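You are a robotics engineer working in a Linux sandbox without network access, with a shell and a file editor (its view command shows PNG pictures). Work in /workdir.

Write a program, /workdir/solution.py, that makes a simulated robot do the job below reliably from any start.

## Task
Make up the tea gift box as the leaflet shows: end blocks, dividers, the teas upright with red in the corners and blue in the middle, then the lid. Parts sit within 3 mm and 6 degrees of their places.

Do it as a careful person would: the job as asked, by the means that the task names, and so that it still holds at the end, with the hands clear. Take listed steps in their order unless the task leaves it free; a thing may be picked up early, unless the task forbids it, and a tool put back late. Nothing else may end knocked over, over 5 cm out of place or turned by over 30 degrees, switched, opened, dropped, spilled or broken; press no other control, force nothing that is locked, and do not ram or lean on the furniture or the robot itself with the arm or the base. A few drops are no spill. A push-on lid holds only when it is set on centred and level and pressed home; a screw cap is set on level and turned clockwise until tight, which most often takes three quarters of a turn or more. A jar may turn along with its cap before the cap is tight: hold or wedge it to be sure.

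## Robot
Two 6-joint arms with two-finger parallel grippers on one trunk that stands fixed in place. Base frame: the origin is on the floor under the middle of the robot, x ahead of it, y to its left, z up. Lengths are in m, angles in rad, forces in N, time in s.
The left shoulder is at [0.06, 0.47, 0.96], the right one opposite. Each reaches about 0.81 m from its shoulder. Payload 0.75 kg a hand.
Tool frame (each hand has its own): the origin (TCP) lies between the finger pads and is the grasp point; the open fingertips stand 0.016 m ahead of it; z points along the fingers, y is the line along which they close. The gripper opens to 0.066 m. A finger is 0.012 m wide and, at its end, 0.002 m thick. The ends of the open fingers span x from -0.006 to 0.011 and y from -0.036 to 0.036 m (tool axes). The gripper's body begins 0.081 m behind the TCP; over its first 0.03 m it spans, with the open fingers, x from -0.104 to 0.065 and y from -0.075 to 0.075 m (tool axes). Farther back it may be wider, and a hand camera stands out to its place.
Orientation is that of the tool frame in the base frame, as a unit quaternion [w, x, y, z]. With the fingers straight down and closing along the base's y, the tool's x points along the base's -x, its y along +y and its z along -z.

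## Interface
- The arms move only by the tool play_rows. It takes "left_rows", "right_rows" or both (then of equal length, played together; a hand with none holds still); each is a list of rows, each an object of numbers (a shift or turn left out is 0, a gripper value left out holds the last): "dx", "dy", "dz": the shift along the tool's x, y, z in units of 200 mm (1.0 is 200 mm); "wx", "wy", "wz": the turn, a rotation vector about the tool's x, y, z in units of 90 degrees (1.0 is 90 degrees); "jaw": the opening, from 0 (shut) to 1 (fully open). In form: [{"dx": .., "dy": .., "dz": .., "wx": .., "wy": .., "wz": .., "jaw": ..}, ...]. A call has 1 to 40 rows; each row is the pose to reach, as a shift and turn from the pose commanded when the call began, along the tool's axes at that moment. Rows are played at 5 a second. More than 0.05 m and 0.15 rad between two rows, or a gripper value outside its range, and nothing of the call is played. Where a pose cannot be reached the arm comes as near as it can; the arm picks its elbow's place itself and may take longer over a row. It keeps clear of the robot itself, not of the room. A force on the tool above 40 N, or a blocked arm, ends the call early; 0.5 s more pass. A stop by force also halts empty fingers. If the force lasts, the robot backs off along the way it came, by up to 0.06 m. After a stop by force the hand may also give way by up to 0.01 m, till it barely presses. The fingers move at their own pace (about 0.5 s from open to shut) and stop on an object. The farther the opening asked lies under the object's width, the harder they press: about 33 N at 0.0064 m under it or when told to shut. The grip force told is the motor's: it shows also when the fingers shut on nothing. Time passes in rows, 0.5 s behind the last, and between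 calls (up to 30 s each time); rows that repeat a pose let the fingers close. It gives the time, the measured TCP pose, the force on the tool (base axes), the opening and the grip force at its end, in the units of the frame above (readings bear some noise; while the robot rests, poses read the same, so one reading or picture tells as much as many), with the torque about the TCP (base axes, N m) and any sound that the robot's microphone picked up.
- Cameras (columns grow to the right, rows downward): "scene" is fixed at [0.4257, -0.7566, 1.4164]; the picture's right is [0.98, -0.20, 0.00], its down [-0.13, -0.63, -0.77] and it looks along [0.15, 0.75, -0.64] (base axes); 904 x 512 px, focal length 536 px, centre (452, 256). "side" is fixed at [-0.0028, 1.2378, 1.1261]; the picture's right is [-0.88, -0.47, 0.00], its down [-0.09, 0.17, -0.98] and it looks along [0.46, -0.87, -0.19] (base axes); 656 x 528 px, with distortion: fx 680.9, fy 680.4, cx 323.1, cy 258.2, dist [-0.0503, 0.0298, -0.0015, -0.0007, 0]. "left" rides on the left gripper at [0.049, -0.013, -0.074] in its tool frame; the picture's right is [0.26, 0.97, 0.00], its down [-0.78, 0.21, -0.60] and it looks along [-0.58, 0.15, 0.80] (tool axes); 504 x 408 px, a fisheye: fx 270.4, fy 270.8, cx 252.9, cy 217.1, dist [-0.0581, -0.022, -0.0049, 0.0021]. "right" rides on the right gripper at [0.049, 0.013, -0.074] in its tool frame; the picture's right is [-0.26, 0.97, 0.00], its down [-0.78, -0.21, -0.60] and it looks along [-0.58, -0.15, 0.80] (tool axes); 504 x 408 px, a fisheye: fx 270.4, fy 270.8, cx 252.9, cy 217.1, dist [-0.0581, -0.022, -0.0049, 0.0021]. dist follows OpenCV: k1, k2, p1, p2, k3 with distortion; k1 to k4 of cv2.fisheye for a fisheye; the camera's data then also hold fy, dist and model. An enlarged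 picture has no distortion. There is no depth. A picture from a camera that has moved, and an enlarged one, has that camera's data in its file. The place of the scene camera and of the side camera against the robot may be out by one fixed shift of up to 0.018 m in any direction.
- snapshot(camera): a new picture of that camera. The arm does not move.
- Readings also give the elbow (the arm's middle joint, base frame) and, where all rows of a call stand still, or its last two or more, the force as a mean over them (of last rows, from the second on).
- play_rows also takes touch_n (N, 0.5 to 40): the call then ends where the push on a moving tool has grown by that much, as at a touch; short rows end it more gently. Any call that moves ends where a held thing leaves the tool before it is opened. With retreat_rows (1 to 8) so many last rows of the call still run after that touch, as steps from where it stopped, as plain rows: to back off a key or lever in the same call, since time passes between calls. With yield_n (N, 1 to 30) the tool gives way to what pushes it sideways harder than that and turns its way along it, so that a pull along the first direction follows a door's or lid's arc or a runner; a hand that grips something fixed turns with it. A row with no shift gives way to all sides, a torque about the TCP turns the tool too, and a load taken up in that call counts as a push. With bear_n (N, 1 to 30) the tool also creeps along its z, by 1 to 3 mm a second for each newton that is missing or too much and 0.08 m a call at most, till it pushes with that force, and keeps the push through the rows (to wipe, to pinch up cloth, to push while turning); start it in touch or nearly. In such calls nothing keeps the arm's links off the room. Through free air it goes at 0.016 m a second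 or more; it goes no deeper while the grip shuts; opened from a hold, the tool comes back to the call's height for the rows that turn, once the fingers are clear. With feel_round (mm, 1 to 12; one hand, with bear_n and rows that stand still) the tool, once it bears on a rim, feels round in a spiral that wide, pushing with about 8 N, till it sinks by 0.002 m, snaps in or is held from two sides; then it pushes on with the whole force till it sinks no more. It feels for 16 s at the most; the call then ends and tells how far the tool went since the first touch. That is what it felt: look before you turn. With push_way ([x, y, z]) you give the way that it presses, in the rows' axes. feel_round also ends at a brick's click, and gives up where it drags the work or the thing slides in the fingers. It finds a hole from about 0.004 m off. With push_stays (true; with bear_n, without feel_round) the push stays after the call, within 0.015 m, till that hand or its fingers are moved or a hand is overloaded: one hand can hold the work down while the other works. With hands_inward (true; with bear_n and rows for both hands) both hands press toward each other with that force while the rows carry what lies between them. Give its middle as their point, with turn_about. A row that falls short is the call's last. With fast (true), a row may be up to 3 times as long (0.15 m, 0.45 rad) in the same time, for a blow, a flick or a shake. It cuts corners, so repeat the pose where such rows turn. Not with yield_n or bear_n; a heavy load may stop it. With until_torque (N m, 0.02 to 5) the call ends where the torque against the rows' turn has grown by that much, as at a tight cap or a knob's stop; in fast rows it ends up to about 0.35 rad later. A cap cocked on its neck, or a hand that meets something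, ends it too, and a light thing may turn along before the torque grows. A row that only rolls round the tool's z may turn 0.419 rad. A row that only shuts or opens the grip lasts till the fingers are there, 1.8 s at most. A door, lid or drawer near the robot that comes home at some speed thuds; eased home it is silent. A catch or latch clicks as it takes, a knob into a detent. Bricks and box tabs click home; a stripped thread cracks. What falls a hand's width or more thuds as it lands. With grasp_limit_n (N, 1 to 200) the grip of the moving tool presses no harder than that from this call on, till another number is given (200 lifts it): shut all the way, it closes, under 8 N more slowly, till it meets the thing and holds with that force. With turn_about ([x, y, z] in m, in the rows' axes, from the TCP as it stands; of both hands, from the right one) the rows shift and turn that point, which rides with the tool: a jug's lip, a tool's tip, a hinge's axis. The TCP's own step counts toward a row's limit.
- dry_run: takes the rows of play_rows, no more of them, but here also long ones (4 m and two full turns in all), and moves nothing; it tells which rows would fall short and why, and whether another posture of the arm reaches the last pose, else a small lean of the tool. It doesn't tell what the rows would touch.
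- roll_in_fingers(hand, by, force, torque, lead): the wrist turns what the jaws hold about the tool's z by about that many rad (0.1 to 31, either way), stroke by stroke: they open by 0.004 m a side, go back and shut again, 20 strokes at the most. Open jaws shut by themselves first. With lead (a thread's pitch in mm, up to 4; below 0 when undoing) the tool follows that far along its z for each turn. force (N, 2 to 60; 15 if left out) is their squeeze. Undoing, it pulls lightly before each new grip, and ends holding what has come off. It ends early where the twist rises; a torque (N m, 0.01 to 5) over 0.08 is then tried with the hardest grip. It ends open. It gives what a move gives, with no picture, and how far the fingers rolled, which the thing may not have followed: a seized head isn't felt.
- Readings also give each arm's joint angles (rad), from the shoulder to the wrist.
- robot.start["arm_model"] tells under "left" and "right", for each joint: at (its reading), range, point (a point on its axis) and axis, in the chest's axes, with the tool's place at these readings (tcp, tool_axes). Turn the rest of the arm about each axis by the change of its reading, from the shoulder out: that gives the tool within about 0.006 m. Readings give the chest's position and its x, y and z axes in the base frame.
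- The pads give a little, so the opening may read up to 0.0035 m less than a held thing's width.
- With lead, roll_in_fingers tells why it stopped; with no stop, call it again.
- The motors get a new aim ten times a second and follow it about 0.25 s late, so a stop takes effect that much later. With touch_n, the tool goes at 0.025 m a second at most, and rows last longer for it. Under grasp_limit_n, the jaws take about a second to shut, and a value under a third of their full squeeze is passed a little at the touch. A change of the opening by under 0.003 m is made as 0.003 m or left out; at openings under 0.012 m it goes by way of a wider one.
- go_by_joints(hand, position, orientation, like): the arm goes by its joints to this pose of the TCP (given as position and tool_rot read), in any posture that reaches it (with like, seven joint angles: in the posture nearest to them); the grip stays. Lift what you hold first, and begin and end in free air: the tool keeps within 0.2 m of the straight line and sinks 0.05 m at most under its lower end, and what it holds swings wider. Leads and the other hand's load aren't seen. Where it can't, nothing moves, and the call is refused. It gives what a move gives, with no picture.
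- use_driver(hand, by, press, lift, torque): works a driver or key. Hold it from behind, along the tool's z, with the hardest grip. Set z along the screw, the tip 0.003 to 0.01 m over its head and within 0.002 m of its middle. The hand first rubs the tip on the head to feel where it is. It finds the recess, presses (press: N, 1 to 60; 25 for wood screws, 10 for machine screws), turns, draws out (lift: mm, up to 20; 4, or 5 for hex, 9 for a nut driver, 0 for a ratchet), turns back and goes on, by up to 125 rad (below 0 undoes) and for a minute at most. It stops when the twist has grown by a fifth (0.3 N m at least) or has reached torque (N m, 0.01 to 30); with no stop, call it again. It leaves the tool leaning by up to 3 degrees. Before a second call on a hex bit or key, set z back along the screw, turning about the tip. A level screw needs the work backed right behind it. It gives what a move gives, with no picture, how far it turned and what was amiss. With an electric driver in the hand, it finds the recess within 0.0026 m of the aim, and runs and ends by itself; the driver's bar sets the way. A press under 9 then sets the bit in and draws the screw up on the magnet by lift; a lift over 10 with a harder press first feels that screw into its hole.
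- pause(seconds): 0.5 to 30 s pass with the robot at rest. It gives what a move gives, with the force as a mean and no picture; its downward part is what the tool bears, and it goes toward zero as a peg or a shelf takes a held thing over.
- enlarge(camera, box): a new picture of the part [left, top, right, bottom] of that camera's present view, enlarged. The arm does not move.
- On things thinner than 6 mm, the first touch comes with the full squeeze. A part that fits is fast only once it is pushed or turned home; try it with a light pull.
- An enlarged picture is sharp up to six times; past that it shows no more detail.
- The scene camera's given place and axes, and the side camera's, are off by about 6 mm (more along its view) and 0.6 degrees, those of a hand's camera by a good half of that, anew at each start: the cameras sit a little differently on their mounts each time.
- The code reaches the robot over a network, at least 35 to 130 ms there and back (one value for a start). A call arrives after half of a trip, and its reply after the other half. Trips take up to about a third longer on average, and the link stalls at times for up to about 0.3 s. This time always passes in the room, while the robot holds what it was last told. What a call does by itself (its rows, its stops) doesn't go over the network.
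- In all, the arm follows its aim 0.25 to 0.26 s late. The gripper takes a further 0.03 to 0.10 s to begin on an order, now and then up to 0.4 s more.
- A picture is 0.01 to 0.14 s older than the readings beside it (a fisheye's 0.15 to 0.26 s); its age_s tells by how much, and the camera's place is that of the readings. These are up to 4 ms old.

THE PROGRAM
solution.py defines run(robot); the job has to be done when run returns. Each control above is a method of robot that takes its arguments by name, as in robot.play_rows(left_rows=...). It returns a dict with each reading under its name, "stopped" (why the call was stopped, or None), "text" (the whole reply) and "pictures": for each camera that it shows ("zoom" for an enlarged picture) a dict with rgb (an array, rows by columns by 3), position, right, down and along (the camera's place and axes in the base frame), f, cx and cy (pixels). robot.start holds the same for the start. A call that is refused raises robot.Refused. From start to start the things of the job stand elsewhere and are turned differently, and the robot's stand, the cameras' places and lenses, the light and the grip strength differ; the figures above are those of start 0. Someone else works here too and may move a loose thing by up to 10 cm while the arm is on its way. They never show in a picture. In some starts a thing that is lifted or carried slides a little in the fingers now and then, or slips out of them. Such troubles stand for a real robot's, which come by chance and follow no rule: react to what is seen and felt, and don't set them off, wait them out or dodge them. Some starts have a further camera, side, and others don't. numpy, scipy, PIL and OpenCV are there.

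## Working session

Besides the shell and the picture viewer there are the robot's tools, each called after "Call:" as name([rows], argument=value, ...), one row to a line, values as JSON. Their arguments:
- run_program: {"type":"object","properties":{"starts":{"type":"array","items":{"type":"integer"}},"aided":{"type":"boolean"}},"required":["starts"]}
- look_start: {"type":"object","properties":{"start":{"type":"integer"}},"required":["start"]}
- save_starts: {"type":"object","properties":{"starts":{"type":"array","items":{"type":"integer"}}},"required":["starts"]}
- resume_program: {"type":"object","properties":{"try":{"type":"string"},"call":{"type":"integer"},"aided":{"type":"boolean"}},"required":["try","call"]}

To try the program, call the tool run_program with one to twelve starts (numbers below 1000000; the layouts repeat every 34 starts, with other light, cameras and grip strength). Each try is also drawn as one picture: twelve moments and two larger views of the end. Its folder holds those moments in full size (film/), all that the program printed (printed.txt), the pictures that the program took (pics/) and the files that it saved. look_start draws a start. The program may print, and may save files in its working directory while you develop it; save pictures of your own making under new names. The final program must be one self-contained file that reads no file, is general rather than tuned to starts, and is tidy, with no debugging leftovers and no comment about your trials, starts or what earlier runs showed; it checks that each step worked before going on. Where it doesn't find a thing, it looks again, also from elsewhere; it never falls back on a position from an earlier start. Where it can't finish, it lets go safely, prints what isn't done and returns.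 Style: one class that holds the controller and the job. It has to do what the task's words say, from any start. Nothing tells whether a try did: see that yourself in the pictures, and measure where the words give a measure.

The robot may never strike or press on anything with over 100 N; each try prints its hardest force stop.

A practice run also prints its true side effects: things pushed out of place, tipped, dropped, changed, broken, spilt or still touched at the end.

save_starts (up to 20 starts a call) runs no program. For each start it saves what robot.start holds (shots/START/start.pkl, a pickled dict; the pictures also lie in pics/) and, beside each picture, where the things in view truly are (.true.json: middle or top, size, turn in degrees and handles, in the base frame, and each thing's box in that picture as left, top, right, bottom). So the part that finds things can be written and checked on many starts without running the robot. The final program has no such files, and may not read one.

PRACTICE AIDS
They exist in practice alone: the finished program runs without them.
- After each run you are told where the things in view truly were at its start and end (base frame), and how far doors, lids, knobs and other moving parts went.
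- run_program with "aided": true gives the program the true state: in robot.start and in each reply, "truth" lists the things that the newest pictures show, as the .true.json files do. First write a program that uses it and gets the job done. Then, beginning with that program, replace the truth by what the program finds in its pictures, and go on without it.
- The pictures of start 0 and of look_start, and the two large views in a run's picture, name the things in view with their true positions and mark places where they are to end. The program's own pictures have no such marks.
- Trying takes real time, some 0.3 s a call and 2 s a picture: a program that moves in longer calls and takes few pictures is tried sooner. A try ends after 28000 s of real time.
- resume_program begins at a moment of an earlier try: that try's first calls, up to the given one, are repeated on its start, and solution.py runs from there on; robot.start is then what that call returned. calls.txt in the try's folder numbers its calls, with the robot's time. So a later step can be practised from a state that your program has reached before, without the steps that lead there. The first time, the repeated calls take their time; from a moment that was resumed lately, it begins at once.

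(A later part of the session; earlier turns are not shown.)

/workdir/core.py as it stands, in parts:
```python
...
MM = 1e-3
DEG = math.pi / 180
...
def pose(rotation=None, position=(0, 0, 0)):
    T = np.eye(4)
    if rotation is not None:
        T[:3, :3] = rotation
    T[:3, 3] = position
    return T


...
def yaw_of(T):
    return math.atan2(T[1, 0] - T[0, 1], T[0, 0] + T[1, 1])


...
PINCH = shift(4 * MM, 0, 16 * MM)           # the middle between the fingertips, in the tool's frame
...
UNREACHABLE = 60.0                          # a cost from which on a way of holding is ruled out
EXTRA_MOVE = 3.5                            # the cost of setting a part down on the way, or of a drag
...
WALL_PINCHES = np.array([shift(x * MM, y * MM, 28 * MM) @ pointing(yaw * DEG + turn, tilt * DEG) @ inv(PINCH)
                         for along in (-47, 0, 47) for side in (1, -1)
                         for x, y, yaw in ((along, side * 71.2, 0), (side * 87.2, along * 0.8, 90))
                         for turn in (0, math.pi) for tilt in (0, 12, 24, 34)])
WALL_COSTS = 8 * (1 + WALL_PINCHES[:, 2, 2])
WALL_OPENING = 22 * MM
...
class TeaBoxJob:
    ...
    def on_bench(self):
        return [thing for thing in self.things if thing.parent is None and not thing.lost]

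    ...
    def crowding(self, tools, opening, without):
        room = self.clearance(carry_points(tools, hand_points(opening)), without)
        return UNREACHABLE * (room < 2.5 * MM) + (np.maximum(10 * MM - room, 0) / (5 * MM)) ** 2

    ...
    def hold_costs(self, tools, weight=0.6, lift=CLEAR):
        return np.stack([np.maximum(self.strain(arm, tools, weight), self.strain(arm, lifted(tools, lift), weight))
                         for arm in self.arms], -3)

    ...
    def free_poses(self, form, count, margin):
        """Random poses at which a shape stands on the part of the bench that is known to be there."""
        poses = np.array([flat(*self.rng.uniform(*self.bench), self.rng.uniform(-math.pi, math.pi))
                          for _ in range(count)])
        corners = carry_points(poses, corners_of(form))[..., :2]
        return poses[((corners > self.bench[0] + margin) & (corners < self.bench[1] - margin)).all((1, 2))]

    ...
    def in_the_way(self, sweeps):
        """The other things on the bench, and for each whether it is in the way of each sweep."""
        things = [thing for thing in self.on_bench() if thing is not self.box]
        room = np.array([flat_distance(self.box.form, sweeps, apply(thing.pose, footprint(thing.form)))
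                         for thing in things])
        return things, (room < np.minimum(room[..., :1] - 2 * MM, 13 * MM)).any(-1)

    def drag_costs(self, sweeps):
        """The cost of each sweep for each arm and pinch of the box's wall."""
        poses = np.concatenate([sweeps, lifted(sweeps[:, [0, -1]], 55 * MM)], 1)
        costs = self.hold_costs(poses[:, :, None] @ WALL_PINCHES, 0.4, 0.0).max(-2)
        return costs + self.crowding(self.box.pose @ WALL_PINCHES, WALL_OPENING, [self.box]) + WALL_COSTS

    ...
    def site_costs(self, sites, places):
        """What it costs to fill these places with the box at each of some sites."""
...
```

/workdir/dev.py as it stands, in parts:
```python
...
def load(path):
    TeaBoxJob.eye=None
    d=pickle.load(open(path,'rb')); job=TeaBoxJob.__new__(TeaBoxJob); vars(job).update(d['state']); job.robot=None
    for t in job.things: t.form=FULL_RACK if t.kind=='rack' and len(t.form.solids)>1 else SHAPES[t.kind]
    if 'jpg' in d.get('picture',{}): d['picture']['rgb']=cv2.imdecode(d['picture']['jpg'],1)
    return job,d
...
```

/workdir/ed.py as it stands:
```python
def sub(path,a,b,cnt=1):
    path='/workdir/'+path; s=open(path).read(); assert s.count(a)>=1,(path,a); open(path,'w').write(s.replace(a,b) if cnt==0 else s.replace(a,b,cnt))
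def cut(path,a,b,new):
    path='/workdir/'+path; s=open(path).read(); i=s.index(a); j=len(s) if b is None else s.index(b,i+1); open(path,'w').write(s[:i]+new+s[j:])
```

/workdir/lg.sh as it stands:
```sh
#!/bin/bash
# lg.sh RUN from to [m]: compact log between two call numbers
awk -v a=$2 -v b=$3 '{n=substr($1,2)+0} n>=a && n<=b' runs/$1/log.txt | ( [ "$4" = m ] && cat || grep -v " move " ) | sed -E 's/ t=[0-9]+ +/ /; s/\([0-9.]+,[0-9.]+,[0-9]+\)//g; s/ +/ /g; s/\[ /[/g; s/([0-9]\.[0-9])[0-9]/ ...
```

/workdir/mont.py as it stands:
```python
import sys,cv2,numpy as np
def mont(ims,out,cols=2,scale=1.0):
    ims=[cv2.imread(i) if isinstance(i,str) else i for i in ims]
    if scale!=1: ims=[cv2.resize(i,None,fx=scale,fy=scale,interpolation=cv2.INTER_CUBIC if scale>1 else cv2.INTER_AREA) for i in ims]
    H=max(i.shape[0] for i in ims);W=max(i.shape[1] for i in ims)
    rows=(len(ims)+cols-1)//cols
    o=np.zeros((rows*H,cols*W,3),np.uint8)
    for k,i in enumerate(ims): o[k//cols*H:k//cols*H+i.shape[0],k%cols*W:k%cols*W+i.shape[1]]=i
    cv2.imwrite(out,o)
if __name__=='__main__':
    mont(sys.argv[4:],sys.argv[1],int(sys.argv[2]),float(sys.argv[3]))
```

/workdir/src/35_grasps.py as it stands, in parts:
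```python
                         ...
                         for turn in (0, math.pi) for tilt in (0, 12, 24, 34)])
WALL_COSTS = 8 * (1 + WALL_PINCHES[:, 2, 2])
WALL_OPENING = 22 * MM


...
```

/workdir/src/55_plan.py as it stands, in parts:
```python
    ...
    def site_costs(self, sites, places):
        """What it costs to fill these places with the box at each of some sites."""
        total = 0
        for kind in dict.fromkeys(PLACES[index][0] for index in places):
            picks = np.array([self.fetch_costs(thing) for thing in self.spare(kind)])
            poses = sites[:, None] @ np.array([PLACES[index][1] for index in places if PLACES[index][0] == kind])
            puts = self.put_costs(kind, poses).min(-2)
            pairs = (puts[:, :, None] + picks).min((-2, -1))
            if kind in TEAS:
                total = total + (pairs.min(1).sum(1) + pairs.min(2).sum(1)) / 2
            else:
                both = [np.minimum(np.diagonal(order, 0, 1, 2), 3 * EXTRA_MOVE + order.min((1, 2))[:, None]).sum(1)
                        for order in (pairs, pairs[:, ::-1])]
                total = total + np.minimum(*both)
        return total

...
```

View /workdir/runs/029_start80/film.png

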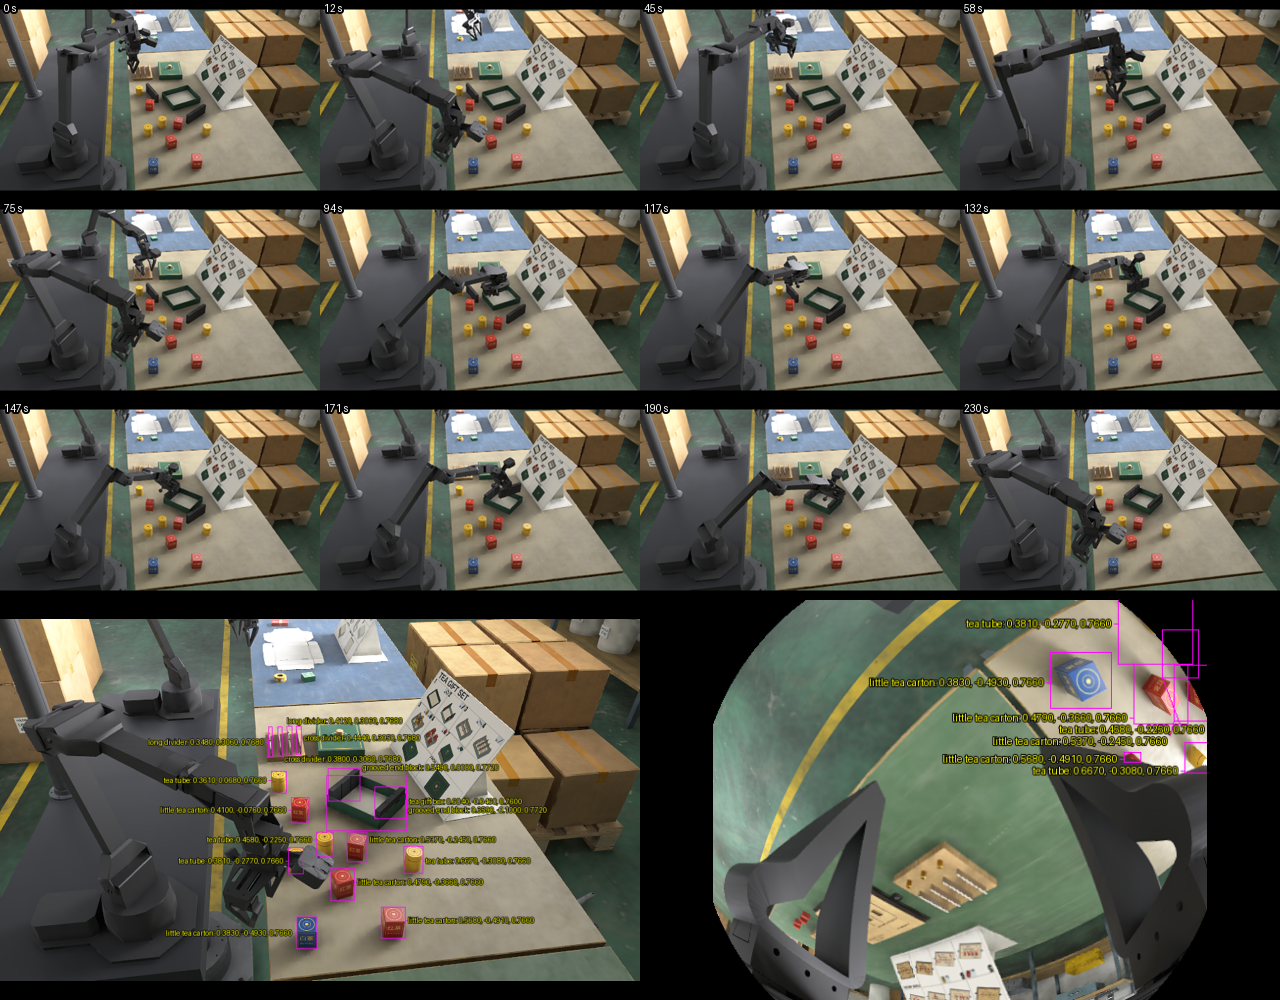

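```bash
cd /workdir; cat > t_x.py <<'E'
from dev import *
job,d=load('runs/029_start80/st/step0149.pkl')
s=job
print(s.bench, s.box.pose[:2,3], yaw_of(s.box.pose)/DEG)
print([(t.kind,t.pose[:2,3].round(2)) for t in s.on_bench() if t.kind in('leaflet','lid','rack')])
tools=s.box.pose@WALL_PINCHES
hc=s.hold_costs(tools[None],0.4,0.0)[:,0]; cr=s.crowding(tools,WALL_OPENING,[s.box])
for i in np.argsort(hc.min(0)+cr+WALL_COSTS)[:14]:
    print(i,(WALL_PINCHES[i]@PINCH)[:2,3]/MM, hc[:,i],cr[i].round(1),WALL_COSTS[i].round(1))
print('by hold')
for i in np.argsort(hc.min(0))[:14]:
    print(i,(WALL_PINCHES[i]@PINCH)[:2,3]/MM, hc[:,i],cr[i].round(1),WALL_COSTS[i].round(1))
sites = s.free_poses(s.box.form, 2500, 0.0)
sweeps = s.sweeps(sites[np.abs(sites[:, 1, 3]) < 0.35])
dc=s.drag_costs(sweeps).min((1,2)); print(len(sweeps),(dc<60).sum())
things, blocked = s.in_the_way(sweeps)
costs = [UNREACHABLE if thing.kind in ('rack', 'leaflet') else EXTRA_MOVE for thing in things] @ blocked
ok=(dc+costs<60); print(ok.sum())
sc=s.site_costs(np.concatenate([[s.box.pose],sweeps[ok,-1]]),[2,3]); print(sc[0],np.sort(sc[1:])[:10], np.sort(sc[1:]+(dc+costs)[ok])[:10])
E
python t_x.py; cat src/15_arm* src/50_move*
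```

```text
[[ 0.34 -0.52]
 [ 0.97  0.4 ]] [ 0.61 -0.04] -44.83231167779197
[('lid', array([0.59, 0.3 ])), ('rack', array([0.4 , 0.31])), ('leaflet', array([0.79, 0.06]))]
48 [  0.  -71.2] [62.34 62.31] 0.0 0.0
32 [ 0.  71.2] [62.34 62.31] 0.0 0.0
16 [-47.  -71.2] [62.34 62.32] 0.0 0.0
0 [-47.   71.2] [62.34 62.32] 0.0 0.0
36 [ 0.  71.2] [62.9  62.34] 0.0 0.0
52 [  0.  -71.2] [63.08 62.34] 0.0 0.0
68 [47.  71.2] [62.9  62.35] 0.0 0.0
84 [ 47.  -71.2] [63.09 62.35] 0.0 0.0
81 [ 47.  -71.2] [62.34 62.33] 0.0 0.2
65 [47.  71.2] [62.34 62.33] 0.0 0.2
49 [  0.  -71.2] [62.34 62.33] 0.0 0.2
33 [ 0.  71.2] [62.34 62.33] 0.0 0.2
5 [-47.   71.2] [62.89 62.36] 0.0 0.2
21 [-47.  -71.2] [63.08 62.37] 0.0 0.2
by hold
27 [-87.2 -37.6] [62.55  0.04] 66.5 1.4
26 [-87.2 -37.6] [62.46  0.26] 66.5 0.7
11 [ 87.2 -37.6] [62.55  0.28] 66.4 1.4
59 [-87.2   0. ] [62.54  0.31] 66.5 1.4
10 [ 87.2 -37.6] [62.46  0.77] 66.4 0.7
19 [-47.  -71.2] [60.91 62.5 ] 65.5 1.4
43 [87.2  0. ] [62.54 60.93] 66.3 1.4
3 [-47.   71.2] [61.09 62.5 ] 65.5 1.4
58 [-87.2   0. ] [62.46 61.14] 66.5 0.7
91 [-87.2  37.6] [62.54 61.42] 66.4 1.4
25 [-87.2 -37.6] [62.4  61.55] 66.5 0.2
88 [-87.2  37.6] [62.37 62.28] 66.4 0.0
56 [-87.2   0. ] [62.37 62.28] 66.5 0.0
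24 [-87.2 -37.6] [62.38 62.28] 66.5 0.0
1156 0
0
145.85260243415982 [] []
# ---------------------------------------------------------------- an arm, seen from its shoulder
# Joints: waist, shoulder, elbow, forearm roll, wrist pitch, wrist roll.

UPPER_ARM, BEND, FOREARM, WRIST = math.hypot(0.3, 0.06), math.atan2(0.06, 0.3), 0.3, 0.1997
JOINT_LOW = np.array([-2.0, -1.2, 0.55, -1.5, 0.2, -2.95])
JOINT_HIGH = np.array([2.0, 1.15, 2.7, 1.5, 2.1, 2.95])
JOINT_SLACK = np.array([0.1, 0.1, 0.2, 0.2, 0.1, 0.12])     # what plans leave for corrections
PINCH = shift(4 * MM, 0, 16 * MM)           # the middle between the fingertips, in the tool's frame
JAW_SPAN = 66 * MM


def arm_pose(q):
    """The tool's pose at these joint angles, and its twist for a turn of each joint."""
    waist = rot_z(q[0])
    fore = waist @ rot_y(q[1] + q[2])
    rolled = fore @ rot_z(q[3])
    R = rolled @ rot_y(q[4]) @ rot_z(q[5])
    elbow = waist @ rot_y(q[1] + BEND)[:, 2] * UPPER_ARM
    wrist = elbow + fore[:, 2] * FOREARM
    tool = wrist + R[:, 2] * WRIST
    axes = np.array([waist[:, 2], waist[:, 1], waist[:, 1], fore[:, 2], rolled[:, 1], R[:, 2]])
    levers = tool - np.array([np.zeros(3), np.zeros(3), elbow, wrist, wrist, wrist])
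    return pose(R, tool), np.hstack([np.cross(axes, levers) @ R, axes @ R]).T


def arm_joints(T):
    """The joint angles for one tool pose or an array of them; beyond reach the arm is straight."""
    x, y, z = np.moveaxis(T[..., :3, 3] - T[..., :3, 2] * WRIST, -1, 0)
    waist, out = np.arctan2(y, x), np.hypot(x, y)
    cosine = np.clip((out ** 2 + z ** 2 - UPPER_ARM ** 2 - FOREARM ** 2) / (2 * UPPER_ARM * FOREARM), -1, 1)
    elbow = np.arccos(cosine)
    upper = np.arctan2(out, z) - np.arctan2(FOREARM * np.sin(elbow), UPPER_ARM + FOREARM * cosine)
    ca, sa, cf, sf = (f(a)[..., None] for a in (waist, upper + elbow) for f in (np.cos, np.sin))
    radial = ca * T[..., 0, :3] + sa * T[..., 1, :3]
    across = ca * T[..., 1, :3] - sa * T[..., 0, :3]
    under, ahead = cf * radial - sf * T[..., 2, :3], sf * radial + cf * T[..., 2, :3]
    return np.stack([waist, upper - BEND, elbow + BEND, np.arctan2(across[..., 2], under[..., 2]),
                     np.arccos(np.clip(ahead[..., 2], -1, 1)), np.arctan2(ahead[..., 1], -ahead[..., 0])], -1)


def usual_lag(q):
    """How far the joints come to rest from their aims, when they were rising and when falling."""
    reach = UPPER_ARM * math.sin(q[1] + BEND) + FOREARM * math.sin(q[1] + q[2])
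    return np.array([[-3, 5, 1, -3.5, -5, -2.5], [3, 70 * reach, 17, 3.5, 5, 2.5]]) * 1e-3


def pointing(yaw, tilt=0.0, lean=0.0):
    """A tool that points down, tilted toward yaw about the line of its jaws and leaning along it."""
    return pose(rot_z(yaw) @ rot((lean, 0, 0)) @ rot_y(math.pi - tilt))



    # ------------------------------------------------------------ moving the arms

    def joints_for(self, arm, tools):
        """The joint readings at which the hand truly has these poses."""
        return arm_joints(inv(self.where(arm.base)) @ tools @ inv(arm.wrist.pose @ arm.hand.pose)) - arm.offsets

    def strain(self, arm, tools, weight=1.0):
        """What it costs the arm to hold the hand at these poses: it is least exact when stretched."""
        q = self.joints_for(arm, tools)
        awkward = (np.maximum(1.4 - q[..., 2], 0) / 0.5) ** 2 + (q[..., 3] / 0.9) ** 2 + (q[..., 5] / 2.7) ** 4
        return weight * awkward + UNREACHABLE * ((q < JOINT_LOW) | (q > JOINT_HIGH)).any(-1)

    def take_reply(self, reply):
        self.reply = reply
        for arm in self.arms:
            self.set_joints(arm, self.read_pose(arm))
            arm.opening = reply[arm.name + '_opening']

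    def send(self, arm, aims, opening, **options):
        """Plays rows that lead through these commanded poses; False if the call was stopped."""
        poses = [arm.command]
        for aim in aims:
            last, (distance, angle) = poses[-1], gap(poses[-1], aim)
            count = int(max(distance / 0.046, angle / 0.14)) + 1
            poses += [between(last, aim, (k + 1) / count) for k in range(count)]
        jaw = {} if opening is None else {'jaw': min(max(opening / JAW_SPAN, 0.0), 1.0)}
        for first in range(1, len(poses), 40):
            steps = [untwist(inv(arm.command) @ T) / np.repeat([0.2, math.pi / 2], 3) for T in poses[first:first + 40]]
            rows = [dict(zip(('dx', 'dy', 'dz', 'wx', 'wy', 'wz'), step.tolist()), **jaw) for step in steps]
            self.take_reply(self.robot.play_rows(**{arm.name + '_rows': rows}, **options))
            arm.command = poses[first + len(rows) - 1]
            if self.reply['stopped']:
                return False
        return True

    def send_joints(self, arm, aim):
        """Commands joint angles outright, which lands more exactly than rows; False if it was stopped."""
        goal = arm_pose(aim)[0]
        T = arm.shoulder @ goal
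        x, y, z, w = Rotation.from_matrix(T[:3, :3]).as_quat().tolist()
        try:
            reply = self.robot.go_by_joints(hand=arm.name, position=T[:3, 3].tolist(), orientation=[w, x, y, z])
        except self.robot.Refused:
            return self.send(arm, [goal], None)
        arm.command = goal
        self.take_reply(reply)
        return not reply['stopped']

    def anchor(self, arm):
        """Where the commanded pose is not known, as after a stop, the arm is told to stay where it is."""
        arm.command = arm_pose(arm.q)[0]
        self.send_joints(arm, np.maximum(arm.q - (usual_lag(arm.q) + arm.lag).mean(0), JOINT_LOW - JOINT_SLACK))

    def play(self, arm, path, learn=0.35, opening=None):
        """Moves through joint readings. Each joint is aimed past by what it lags on its way up or down.

        The lags are learnt from moves through free air.
        """
        if ((path < JOINT_LOW - JOINT_SLACK) | (path > JOINT_HIGH + JOINT_SLACK)).any():
            raise Setback(f'a pose is beyond the {arm.name} arm')
        stuck, aims, arm.parked = arm.q, [], False
        for q in path:
            moves = np.abs(q - stuck) > 2.5e-3
            arm.rising, stuck = np.where(moves, q > stuck, arm.rising), np.where(moves, q, stuck)
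            aims.append(q - np.where(arm.rising, *(usual_lag(q) + arm.lag)))
        if len(aims) == 1 and opening is None:
            arrived = self.send_joints(arm, aims[0])
        else:
            arrived = self.send(arm, [arm_pose(q)[0] for q in aims], opening)
        if not arrived:
            why = self.reply['stopped']
            self.anchor(arm)
            raise Setback(why)
        miss = np.clip(arm.q - path[-1], -0.012, 0.012) * np.where([arm.rising, ~arm.rising], 1, 0.2)
        arm.lag = np.clip(arm.lag + learn * miss, -0.014, 0.014)

    def line(self, arm, goal, step=25 * MM):
        """The joint readings on the straight way to a tool pose."""
        start = self.where(arm.hand)
        distance, angle = gap(start, goal)
        count = int(max(distance / step, angle / 0.12)) + 1
        return self.joints_for(arm, np.array([between(start, goal, (k + 1) / count) for k in range(count)]))

    def glide(self, arm, goal, step=25 * MM, learn=0.35):
        self.play(arm, self.line(arm, goal, step), learn)

    def lift(self, arm, height):
        """Lifts the hand as straight as its joints allow."""
        path = self.line(arm, lifted(self.where(arm.hand), height))
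        self.play(arm, np.clip(path, JOINT_LOW - JOINT_SLACK, JOINT_HIGH + JOINT_SLACK))

    def home_in(self, arm, goal, points, axes, tolerance, tries=5):
        """Comes down to a tool pose, again and again, until these points of the tool are within tolerance.

        Joints that always come the same way lag the same, so each try makes up for the last one's miss.
        """
        end = self.joints_for(arm, goal)
        run = self.joints_for(arm, lifted(goal, 9 * MM)) - end
        run = np.copysign(np.maximum(np.abs(run), 8e-3), run)
        for count in range(tries):
            off = (apply(self.where(arm.hand), points) - apply(goal, points)) @ axes
            if (np.abs(off) < tolerance * (1 + 0.12 * count)).all():
                return
            if count or off[:, 2].min() < 6 * MM:
                self.play(arm, (end + run)[None])
            self.play(arm, end[None], learn=0.6)

    def outer_points(self, arm):
        """Points around the hand and its load, in the tool's frame."""
        loads = [apply(thing.pose, corners_of(thing.form)) for thing in self.things if thing.parent is arm.hand]
        return np.vstack([hand_points(arm.opening)] + loads)

    def headroom(self, arm, points, q):
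        """By how much these points of the hand pass over the parts, the robot's stand and the leaflet."""
        points = apply(self.where(arm.base) @ arm_pose(q + arm.offsets)[0] @ arm.wrist.pose, points)
        room = points[:, 2] - CLEAR - 45 * MM * (points[:, 0] < STAND_FRONT)
        if not self.leaflet.lost:
            room = np.minimum(room, distance_to(self.leaflet.form, self.leaflet.pose, points) - 28 * MM)
        return room.min()

    def rise(self, arm):
        """Lifts the hand straight up until all of it and of its load is over the parts."""
        lowest = apply(self.where(arm.hand), self.outer_points(arm))[:, 2].min()
        if lowest < CLEAR - 8 * MM:
            self.lift(arm, CLEAR - lowest)

    def travel(self, arm, goal, opening=None):
        """Goes to a raised tool pose by the joints, lifting the shoulder wherever the way is not clear."""
        self.rise(arm)
        end, points = self.joints_for(arm, goal), self.outer_points(arm)
        least = min(0, *(self.headroom(arm, points, q) for q in (arm.q, end)))
        path = np.linspace(arm.q, end, int(np.abs(end - arm.q).max() / 0.1) + 3)[1:]
        for q in path[:-1]:
            while q[1] > JOINT_LOW[1] and self.headroom(arm, points, q) < least:
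                q[1] -= 0.01
        path = np.vstack([np.clip(path, JOINT_LOW - JOINT_SLACK, JOINT_HIGH + JOINT_SLACK), end])
        self.play(arm, path, 0.2, opening)

    def park(self, arm):
        if not arm.parked:
            self.travel(arm, shift(0.3, 0.62 * arm.side, 0.27) @ pointing(0.5 * arm.side))
            arm.parked = True

    def make_room(self, arm):
        for other in self.arms:
            if other is not arm:
                self.park(other)

    def free_arms(self):
        return [arm for arm in self.arms if self.move is None or arm is not self.move.arm]
```

```bash
cd /workdir; python - <<'E'
from ed import *
sub('src/35_grasps.py', "WALL_COSTS = 8 * (1 + WALL_PINCHES[:, 2, 2])\n", "WALL_COSTS = 8 * (1 + WALL_PINCHES[:, 2, 2])\nSIDE_PINCHES = WALL_PINCHES[np.abs(WALL_PINCHES[:, 1, 1]) > 0.9]    # these stay free once the blocks are in\n")
sub('src/55_plan.py', '''        """What it costs to fill these places with the box at each of some sites."""
        total = 0
''', '''        """What it costs to fill these places with the box at each of some sites, and to get it away again."""
        total = self.hold_costs(sites[:, None, None] @ SIDE_PINCHES).min((1, 2, 3))
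''')
E
cat > t_x.py <<'E'
from dev import *
print(len(SIDE_PINCHES), np.unique((SIDE_PINCHES@PINCH)[:,:2,3].round(4),axis=0))
E
python t_x.py; cat t_tea.py; python t_tea.py 029 | tail -12; grep -h TRIM runs/029_start*/log.txt | sed -E 's/ +/ /g' | awk '{print $4,$5}' | sort | uniq -c
```

```text
48 [[-0.05 -0.07]
 [-0.05  0.07]
 [ 0.   -0.07]
 [ 0.    0.07]
 [ 0.05 -0.07]
 [ 0.05  0.07]]
"""per tea: position at release, just after, and at the end (box frame)"""
from dev import *
R=[]
def ax(j,T):
    H=inv(j.where(j.box))@j.where(j.move.arm.hand); return math.atan2(H[1,1],H[0,1])
for pat in sys.argv[1:]:
  for d in sorted(glob.glob(f'runs/{pat}_start*'),key=lambda s:int(s.split('start')[1])):
    steps=[(int(f[-8:-4]),load(f)[0]) for f in sorted(glob.glob(d+'/st/step*.pkl'))]
    full=[j for n,j in steps if sum(map(bool,j.filled))==15]
    if not full: continue
    looks=sorted(int(f[-8:-4]) for f in glob.glob(d+'/st/look*.pkl'))
    for (n0,a),(n1,b) in zip(steps,steps[1:]):
        for i in range(6,15):
            if b.filled[i] and not a.filled[i]:
                j,_=load(f'{d}/st/look{[n for n in looks if n<=n1][-2]:04d}.pkl')
                prev=[n for n in looks if n<=n1][-3]; j,dd=load(f'{d}/st/look{prev:04d}.pkl')
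                if not j.move: continue
                if dd['arm']!='scene':
                    arm=j.move.arm; j.follow(arm,j.enter(arm,dd['picture']),[j.move.thing,j.box],2)
                P=PLACES[i][1][:3,3]; T=j.in_box(j.move.thing)
                g=lambda job:[np.mean([t.pose[0,3] for t in job.filled[4:6]])/MM,np.mean([t.pose[1,3] for t in job.filled[2:4]])/MM]
                R.append(np.r_[i,(T[:3,3]-P)/MM,lean_of(T)/DEG,(b.filled[i].pose[:2,3]-P[:2])/MM,(full[0].filled[i].pose[:2,3]-P[:2])/MM,g(a),g(b),(apply(T,(0,0,.026))-P)[:2]/MM,ax(j,T),math.acos(-j.move.grasp[2,2])/DEG,(T[:2,2])/DEG])
R=np.array(R); np.save('v/tea.npy',R); N=lambda a:np.linalg.norm(a,axis=1)
q=lambda v:np.round(np.percentile(v,[50,80,95,100]),1)
for name,m in (('yellow',R[:,0]<10),('blue',R[:,0]==10),('red',R[:,0]>10)):
    r=R[m]; print(name,len(r),'release',q(N(r[:,1:3])),'h',q(r[:,3]),'lean',q(r[:,4]),'drop shift',q(N(r[:,5:7]-r[:,13:15])),'after',q(N(r[:,5:7])),'later',q(N(r[:,7:9]-r[:,5:7])),'end',q(N(r[:,7:9])),'grid push',q(N(r[:,11:13]-r[:,9:11])))
      2 blue 0
      2 blue 1
      4 blue 2
      3 blue 5
     10 cross 0
      6 cross 1
      2 cross 2
      1 cross 3
      1 cross 4
      2 cross 5
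     17 yellow 0
      7 yellow 1
      8 yellow 2
      2 yellow 3
      2 yellow 4
      8 yellow 5Traceback (most recent call last):
  File "/workdir/t_tea.py", line 25, in <module>
    for name,m in (('yellow',R[:,0]<10),('blue',R[:,0]==10),('red',R[:,0]>10)):
                             ~^^^^^
IndexError: too many indices for array: array is 1-dimensional, but 2 were indexed
```

```bash
cd /workdir; cat t_end.py; python t_end.py 029
```

```text
"""t_end.py RUN...: estimated errors of all parts (box frame) just before the lid, and true ones at the end"""
from dev import *
import re
rows=[]
for pat in sys.argv[1:]:
  for d in sorted(glob.glob(f'runs/{pat}_start*'),key=lambda s:int(s.split('start')[1])):
    last=None
    for f in sorted(glob.glob(d+'/st/step*.pkl'))[::-1]:
        job,_=load(f)
        if sum(map(bool,job.filled))==15: last=job
        elif last: break
    if last is None: continue
    e=np.array([(t.pose[:2,3]-PLACES[i][1][:2,3])/MM for i,t in enumerate(last.filled[:15])])
    rows.append(e); n=np.linalg.norm(e,axis=1)
    s=f"{d[5:]} grid x {e[4:6,0].mean():+.1f} y {e[2:4,1].mean():+.1f} | max blo {n[:2].max():.1f} div {n[2:6].max():.1f} yel {n[6:10].max():.1f} blu {n[10]:.1f} red {n[11:].max():.1f}"
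    T=[l for l in open(d+'/log.txt') if ' TRUE ' in l]
    if T:
        for l in (T[-2],T[-1]):
            P=[np.array(m.split(),float) for m in re.findall(r'\[([^\]]*)\]',l)]
            err=[min(np.linalg.norm(p[:2]-q[:2,3]/MM) for _,q in PLACES[:15]) for p in P]
            s+=f' | true max {max(err):.1f}'
    print(s)
E=np.array(rows); print('mean',np.round(E.mean(0).T,1)); print('sd',np.round(E.std(0).T,1))
mean nan
sd nan/workdir/t_end.py:23: RuntimeWarning: Mean of empty slice.
  E=np.array(rows); print('mean',np.round(E.mean(0).T,1)); print('sd',np.round(E.std(0).T,1))
numpy/_core/_methods.py:144: RuntimeWarning: invalid value encountered in scalar divide
  ret = ret.dtype.type(ret / rcount)
numpy/_core/_methods.py:222: RuntimeWarning: Degrees of freedom <= 0 for slice
  ret = _var(a, axis=axis, dtype=dtype, out=out, ddof=ddof,
numpy/_core/_methods.py:180: RuntimeWarning: invalid value encountered in divide
  arrmean = um.true_divide(arrmean, div, out=arrmean,
numpy/_core/_methods.py:214: RuntimeWarning: invalid value encountered in scalar divide
  ret = ret.dtype.type(ret / rcount)
```

```bash
cd /workdir; for d in runs/029_start*; do grep " TRUE " $d/log.txt | tail -1 | sed -E 's/ +/ /g; s/\[ /[/g' | tr '|' '\n' | grep "tea\|div\|cross\|long" | sed -E 's/.*\[([^]]*)\].*/\1/' | python -c "
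import sys,numpy as np
P=np.array([l.split() for l in sys.stdin],float)
out=[]
for p in P:
    if p[2]>26: e=p[:2]-47*np.round(p[:2]/47); out.append('T%.1f'%np.hypot(*e))
    else: e=p[:2]-23.5*np.round(p[:2]/23.5); out.append('d%.1f'%np.hypot(*e))
print('$d'[9:],' '.join(out))"; done; grep -h TRIM runs/029_start*/log.txt | sed -E 's/ +/ /g' | awk '$5==5' | cut -d' ' -f4-
```

```text
start72 d0.7 d0.6 d0.9 d0.9 T1.2 T2.0 T1.3 T1.3
start73 d1.0 d0.2 d0.2 d0.8 T2.1 T1.0 T1.2 T1.6
start74 d0.6 d0.6 d0.6 d0.7 T1.5 T1.8 T2.1 T0.8
start75 d0.8 d0.8 d1.8 d1.5 T0.7 T1.7 T0.7 T0.7
start76 d0.9 d1.0 d0.1 d1.3 T1.0 T1.0 T1.2 T0.8
start77 d0.6 d0.6 d1.0 d0.4 T0.2 T1.2 T1.2 T0.2
start78 d0.5 d0.5 d0.5 d0.5 T2.0 T0.7 T1.7 T1.2
start79 d0.9 d1.4 d1.1 d0.9 T0.4 T0.4 T0.4 T0.4
start80 
start81 d1.9 d1.5 d1.3 d1.5 T1.4 T3.8 T1.4 T2.0
start82 d2.1 d1.8 d1.0 d1.5 T0.3 T0.8 T0.3 T1.1
start83 d0.7 d0.4 d0.4 d0.9 T1.5 T1.5 T0.9 T1.7
cross 5 [-0.05 1.11] [1.79 1.62 1.53]
yellow 5 [-0.91 -0.65] [-1.27 0.33 4.74]
yellow 5 [-2.62 0.03] [-0.17 0.68 4.64]
blue 5 [-0.79 0.51] [-0.77 -0.96 18.55]
cross 5 [0.13 1.12] [ 0.29 -0.27 1.07]
yellow 5 [-1.53 -0.44] [-0.59 1.83 2.62]
yellow 5 [-1.32 0.85] [ 2.05 -0.72 5.78]
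blue 5 [ 0.81 -1.14] [ 1.07 -0.27 16.75]
yellow 5 [0.28 1.58] [-0.22 -0.29 1.02]
yellow 5 [-1.34 1.57] [ 1.56 -0.39 5.3 ]
blue 5 [-1.1 0.87] [-2.39 0.76 12.91]
yellow 5 [-6.93 3.15] [0.65 0.87 0.97]
yellow 5 [-0.66 -1.31] [ 0.15 -1.45 0.41]
```

```bash
cd /workdir; grep "TRUE\|TRIM\|VIEW" runs/029_start81/log.txt | tail -19 | sed -E 's/ +/ /g; s/\[ /[/g; s/ t[0-9]+//g; s/ y-?[0-9]+//g; s/groove [^|]*\|//g; s/blo [^|]*\|//g; s/\[(\S+ \S+) [^]]*\]/[\1]/g' | cut -c1-250
```

```text
#336 t=434 TRIM cross 2 [0.03 -2.09]]
#343 t=440 VIEW   lon [-1.1 0.3] | lon [-1. 0.2] | cro [0.9 1.7]
#343 t=440 TRUE   long d [-1.5 -23.5] | cross [-24.7 0.8] | long d [-1.6 23.4]
#376 t=476 TRIM cross 1 [-0.94 -0.85]]
#383 t=482 VIEW   lon [-1.3 0.3] | lon [-1.2 0.2] | cro [-0.4 0.9] | cro [0.5 1.6]
#383 t=482 TRUE   long d [-0.6 -23.8] | cross [-25. -0.1] | long d [-1.6 23.4] | cross [22.8 -0.3]
#470 t=584 TRIM yellow 2 [-0.68 1.04]]
#476 t=588 VIEW   lon [-1.3 0.3] | lon [-1.2 0.2] | cro [-0.5 1.2] | cro [0.5 1.6] | yel [-0.6 0.9]
#476 t=588 TRUE   long d [-1.2 -23.1] | cross [-25.1 1.1] | long d [-1.8 24.] | cross [22. -0.2] | tea tu [47.1 -1.4]
#526 t=630 TRIM yellow 5 [-6.93 3.15]]
#532 t=635 VIEW   lon [-1.2 -0.2] | lon [0.9 -0.3] | cro [-0.6 0.4] | cro [-0.1 0.5] | yel [-0.5 0.9] | yel [-4. -0.]
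#532 t=635 TRUE   long d [0.8 -24.] | cross [-24. -0.8] | long d [-1.8 23.] | cross [23.1 -1.2] | tea tu [47.1 -1.4] | tea tu [3.7 -48.9]
#579 t=674 TRIM yellow 0 [0.77 -0.33]]
#585 t=679 VIEW   lon [-0.8 -0.2] | lon [0.9 -0.5] | cro [-0.2 -0.8] | cro [-0.4 -0.7] | yel [-0.6 0.9] | yel [-1.2 -0.6] | yel [-4. 0.]
#585 t=679 TRUE   long d [0.8 -24.] | cross [-23. -0.8] | long d [0.2 23.] | cross [24.1 -1.2] | tea tu [47.1 -1.4] | tea tu [3.7 -48.9] | tea tu [1.4 47.1]
#630 t=722 TRIM yellow 1 [2.05 0.73]]
#637 t=728 VIEW   lon [0.9 -0.3] | lon [0.9 -0.5] | cro [-0.6 -1.1] | cro [-0.6 -1.] | yel [-0.8 1.] | yel [-1.3 -0.4] | yel [-1.4 -0.6] | yel [-4. 0.1]
#637 t=728 TRUE   long d [1.8 -24.] | cross [-22. 0.2] | long d [1.2 23.1] | cross [25. -0.1] | tea tu [47.1 -1.4] | tea tu [3.7 -47.9] | tea tu [1.4 47.1] | tea tu [-45. 0.4]
#700 t=780 TRIM blue 2 [1.75 -0.91]]
```

```bash
cd /workdir; W=230 ./lg.sh 029_start81 500 533 m | grep -v "eye"; grep " TRUE " runs/029_start81/log.txt | tail -1 | sed -E 's/ +/ /g' | tr '|' '\n' | grep "tea\|cross"
```

```text
#500 look r yel box blo lon | H [1.7 -0.0 1.6 0.3 0.3 -0.1] S [-2.2 0.3 48.6 0.3 0.1 -0.4 ]
#500 GATE yellow 60 ok calls 9
#501 move r 1 L0.3 miss [2.8 0.1 0.5] F [-3.2, -6.4, 1.1] 
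#504 look r yel box blo* lon | H [1.7 -0.0 1.6 0.3 0.3 -0.1] S [1.5 -3.0 48.4 -0.4 -0.3 -0.0]
#505 move r 1 L0.6 miss [0.0 -1.0 -1.3] F [1.0, 1.1, 3.8] 
#506 move r 1 L0.3 miss [-0.8 -0.1 -1.2] F [2.1, 4.0, -7.4] 
#507 move r 1 L0.6 miss [-2.0 0.4 0.2] F [0.8, 0.7, 4.5] 
#508 move r 1 L0.3 miss [0.8 -0.3 -0.7] F [2.0, 3.4, -7.8] 
#509 move r 1 L0.6 miss [-0.4 0.0 -0.2] F [0.6, 1.3, 4.7] 
#510 move r 1 L0 miss [0.5 -1.6 -1.2] F [-0.8, -4.4, 3.3] 
#513 look r yel box blo lon | H [1.7 -0.0 1.6 0.3 0.3 -0.0] S [-2.0 -1.3 28.8 -0.1 0.5 -0.1]
#513 GATE yellow 40 ok calls 13
#514 move r 4 L0 miss [-0.0 -0.4 -0.2] F [1.4, 0.9, 4.4] 
#517 look r yel box blo lon | H [1.7 -0.0 1.5 0.3 0.6 -0.0] S [-1.6 -1.2 14.2 -0.2 -0.0 -0.0]
#518 move r 4 L0 miss [-0.4 -1.0 0.0] F [-3.0, -4.3, 6.1] 
#521 look r yel** box blo lon | H [-0.8 -0.4 -4.6 -0. 13.6 0.7] S [6.9 -1.1 -4.5 -0.6 -12.7 0.7]
#521 SINK yellow 5 ok
#522 move r 1 L0.6 miss [1.2 -0.9 -2.1] F [-11.3, -19.8, 1.2] 
#523 move r 1 L0.6 miss [1.0 -0.9 -0.9] F [-12.1, -20.7, 0.3] 
#524 move r 1 L0.6 miss [1.2 -0.9 -0.0] F [-12.0, -20.2, 0.9] 
#525 move r 1 L0.6 miss [1.2 -0.8 -0.0] F [-10.7, -21.1, 1.5] 
#526 move r 1 L0.6 miss [0.9 -0.5 -0.0] F [-11.1, -21.7, 1.3] 
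#526 TRIM yellow 5 [-6.9 3.1] [0.6 0.8 0.9]
#527 jaws r 48 -> 47.5 0.1
#528 move r 2 L0.3 miss [-0.0 1.6 1.4 ] F [2.4, 4.6, -6.6] 
#529 move r 8 L0.2 miss [-2.7 2.4 0.7] F [11.5, 17.5, -2.2] 
#532 look r box blo blo lon lon cro cro yel yel 
#532 VIEW blo [-0.2 0.1 0.8 0.1 0.2 -0.2] | blo [-0.1 0.3 0.5 -0.2 -0.1 -0. ] | lon [-1.2 -0.2 0.6 0.3 0.2 -0.3] | lon [0.9 -0.3 0.5 0.2 0.2 -0.3] | cro [-0.6 0.4 0.8 0.4 -0.1 3.1] | cro [-0.1 0.5 0.9 0.7 -0. 2.1] | yel [-0.5 0.9 
#532 TRUE groove [77.1 -0.3 32. ] y0 t0 | groove [-78.1 0.3 32. ] y0 t0 | long d [0.8 -24. 22. ] y0 t0 | cross [-24. -0.8 22. ] y3 t0 | long d [-1.8 23. 22. ] y0 t0 | cross [23.1 -1.2 22. ] y3 t0 | tea tu [47.1 -1.4 30. ] y4 t0 | 
#532 DONE yellow [-3.9 -0.0 0.0 -0.0 -0.2 0. ]
#532 STEP 8
#532 MOVE yellow right place 8 cost 1.9 tilt 21 [0.4 -0.2]
#533 move r 11 L0.2 miss [-1.4 1.8 0.3] F [10.1, 6.6, -6.3] 
 cross [-22. 0.2 22. ] y0 t1 
 cross [25. -0.1 22. ] y1 t0 
 tea tu [47.1 -1.4 30. ] y3 t0 
 tea tu [ 3.7 -47.9 30. ] y20 t0 
 tea tu [ 1.4 47.1 30. ] y30 t0 
 tea tu [-45. 0.4 30. ] y16 t0
```

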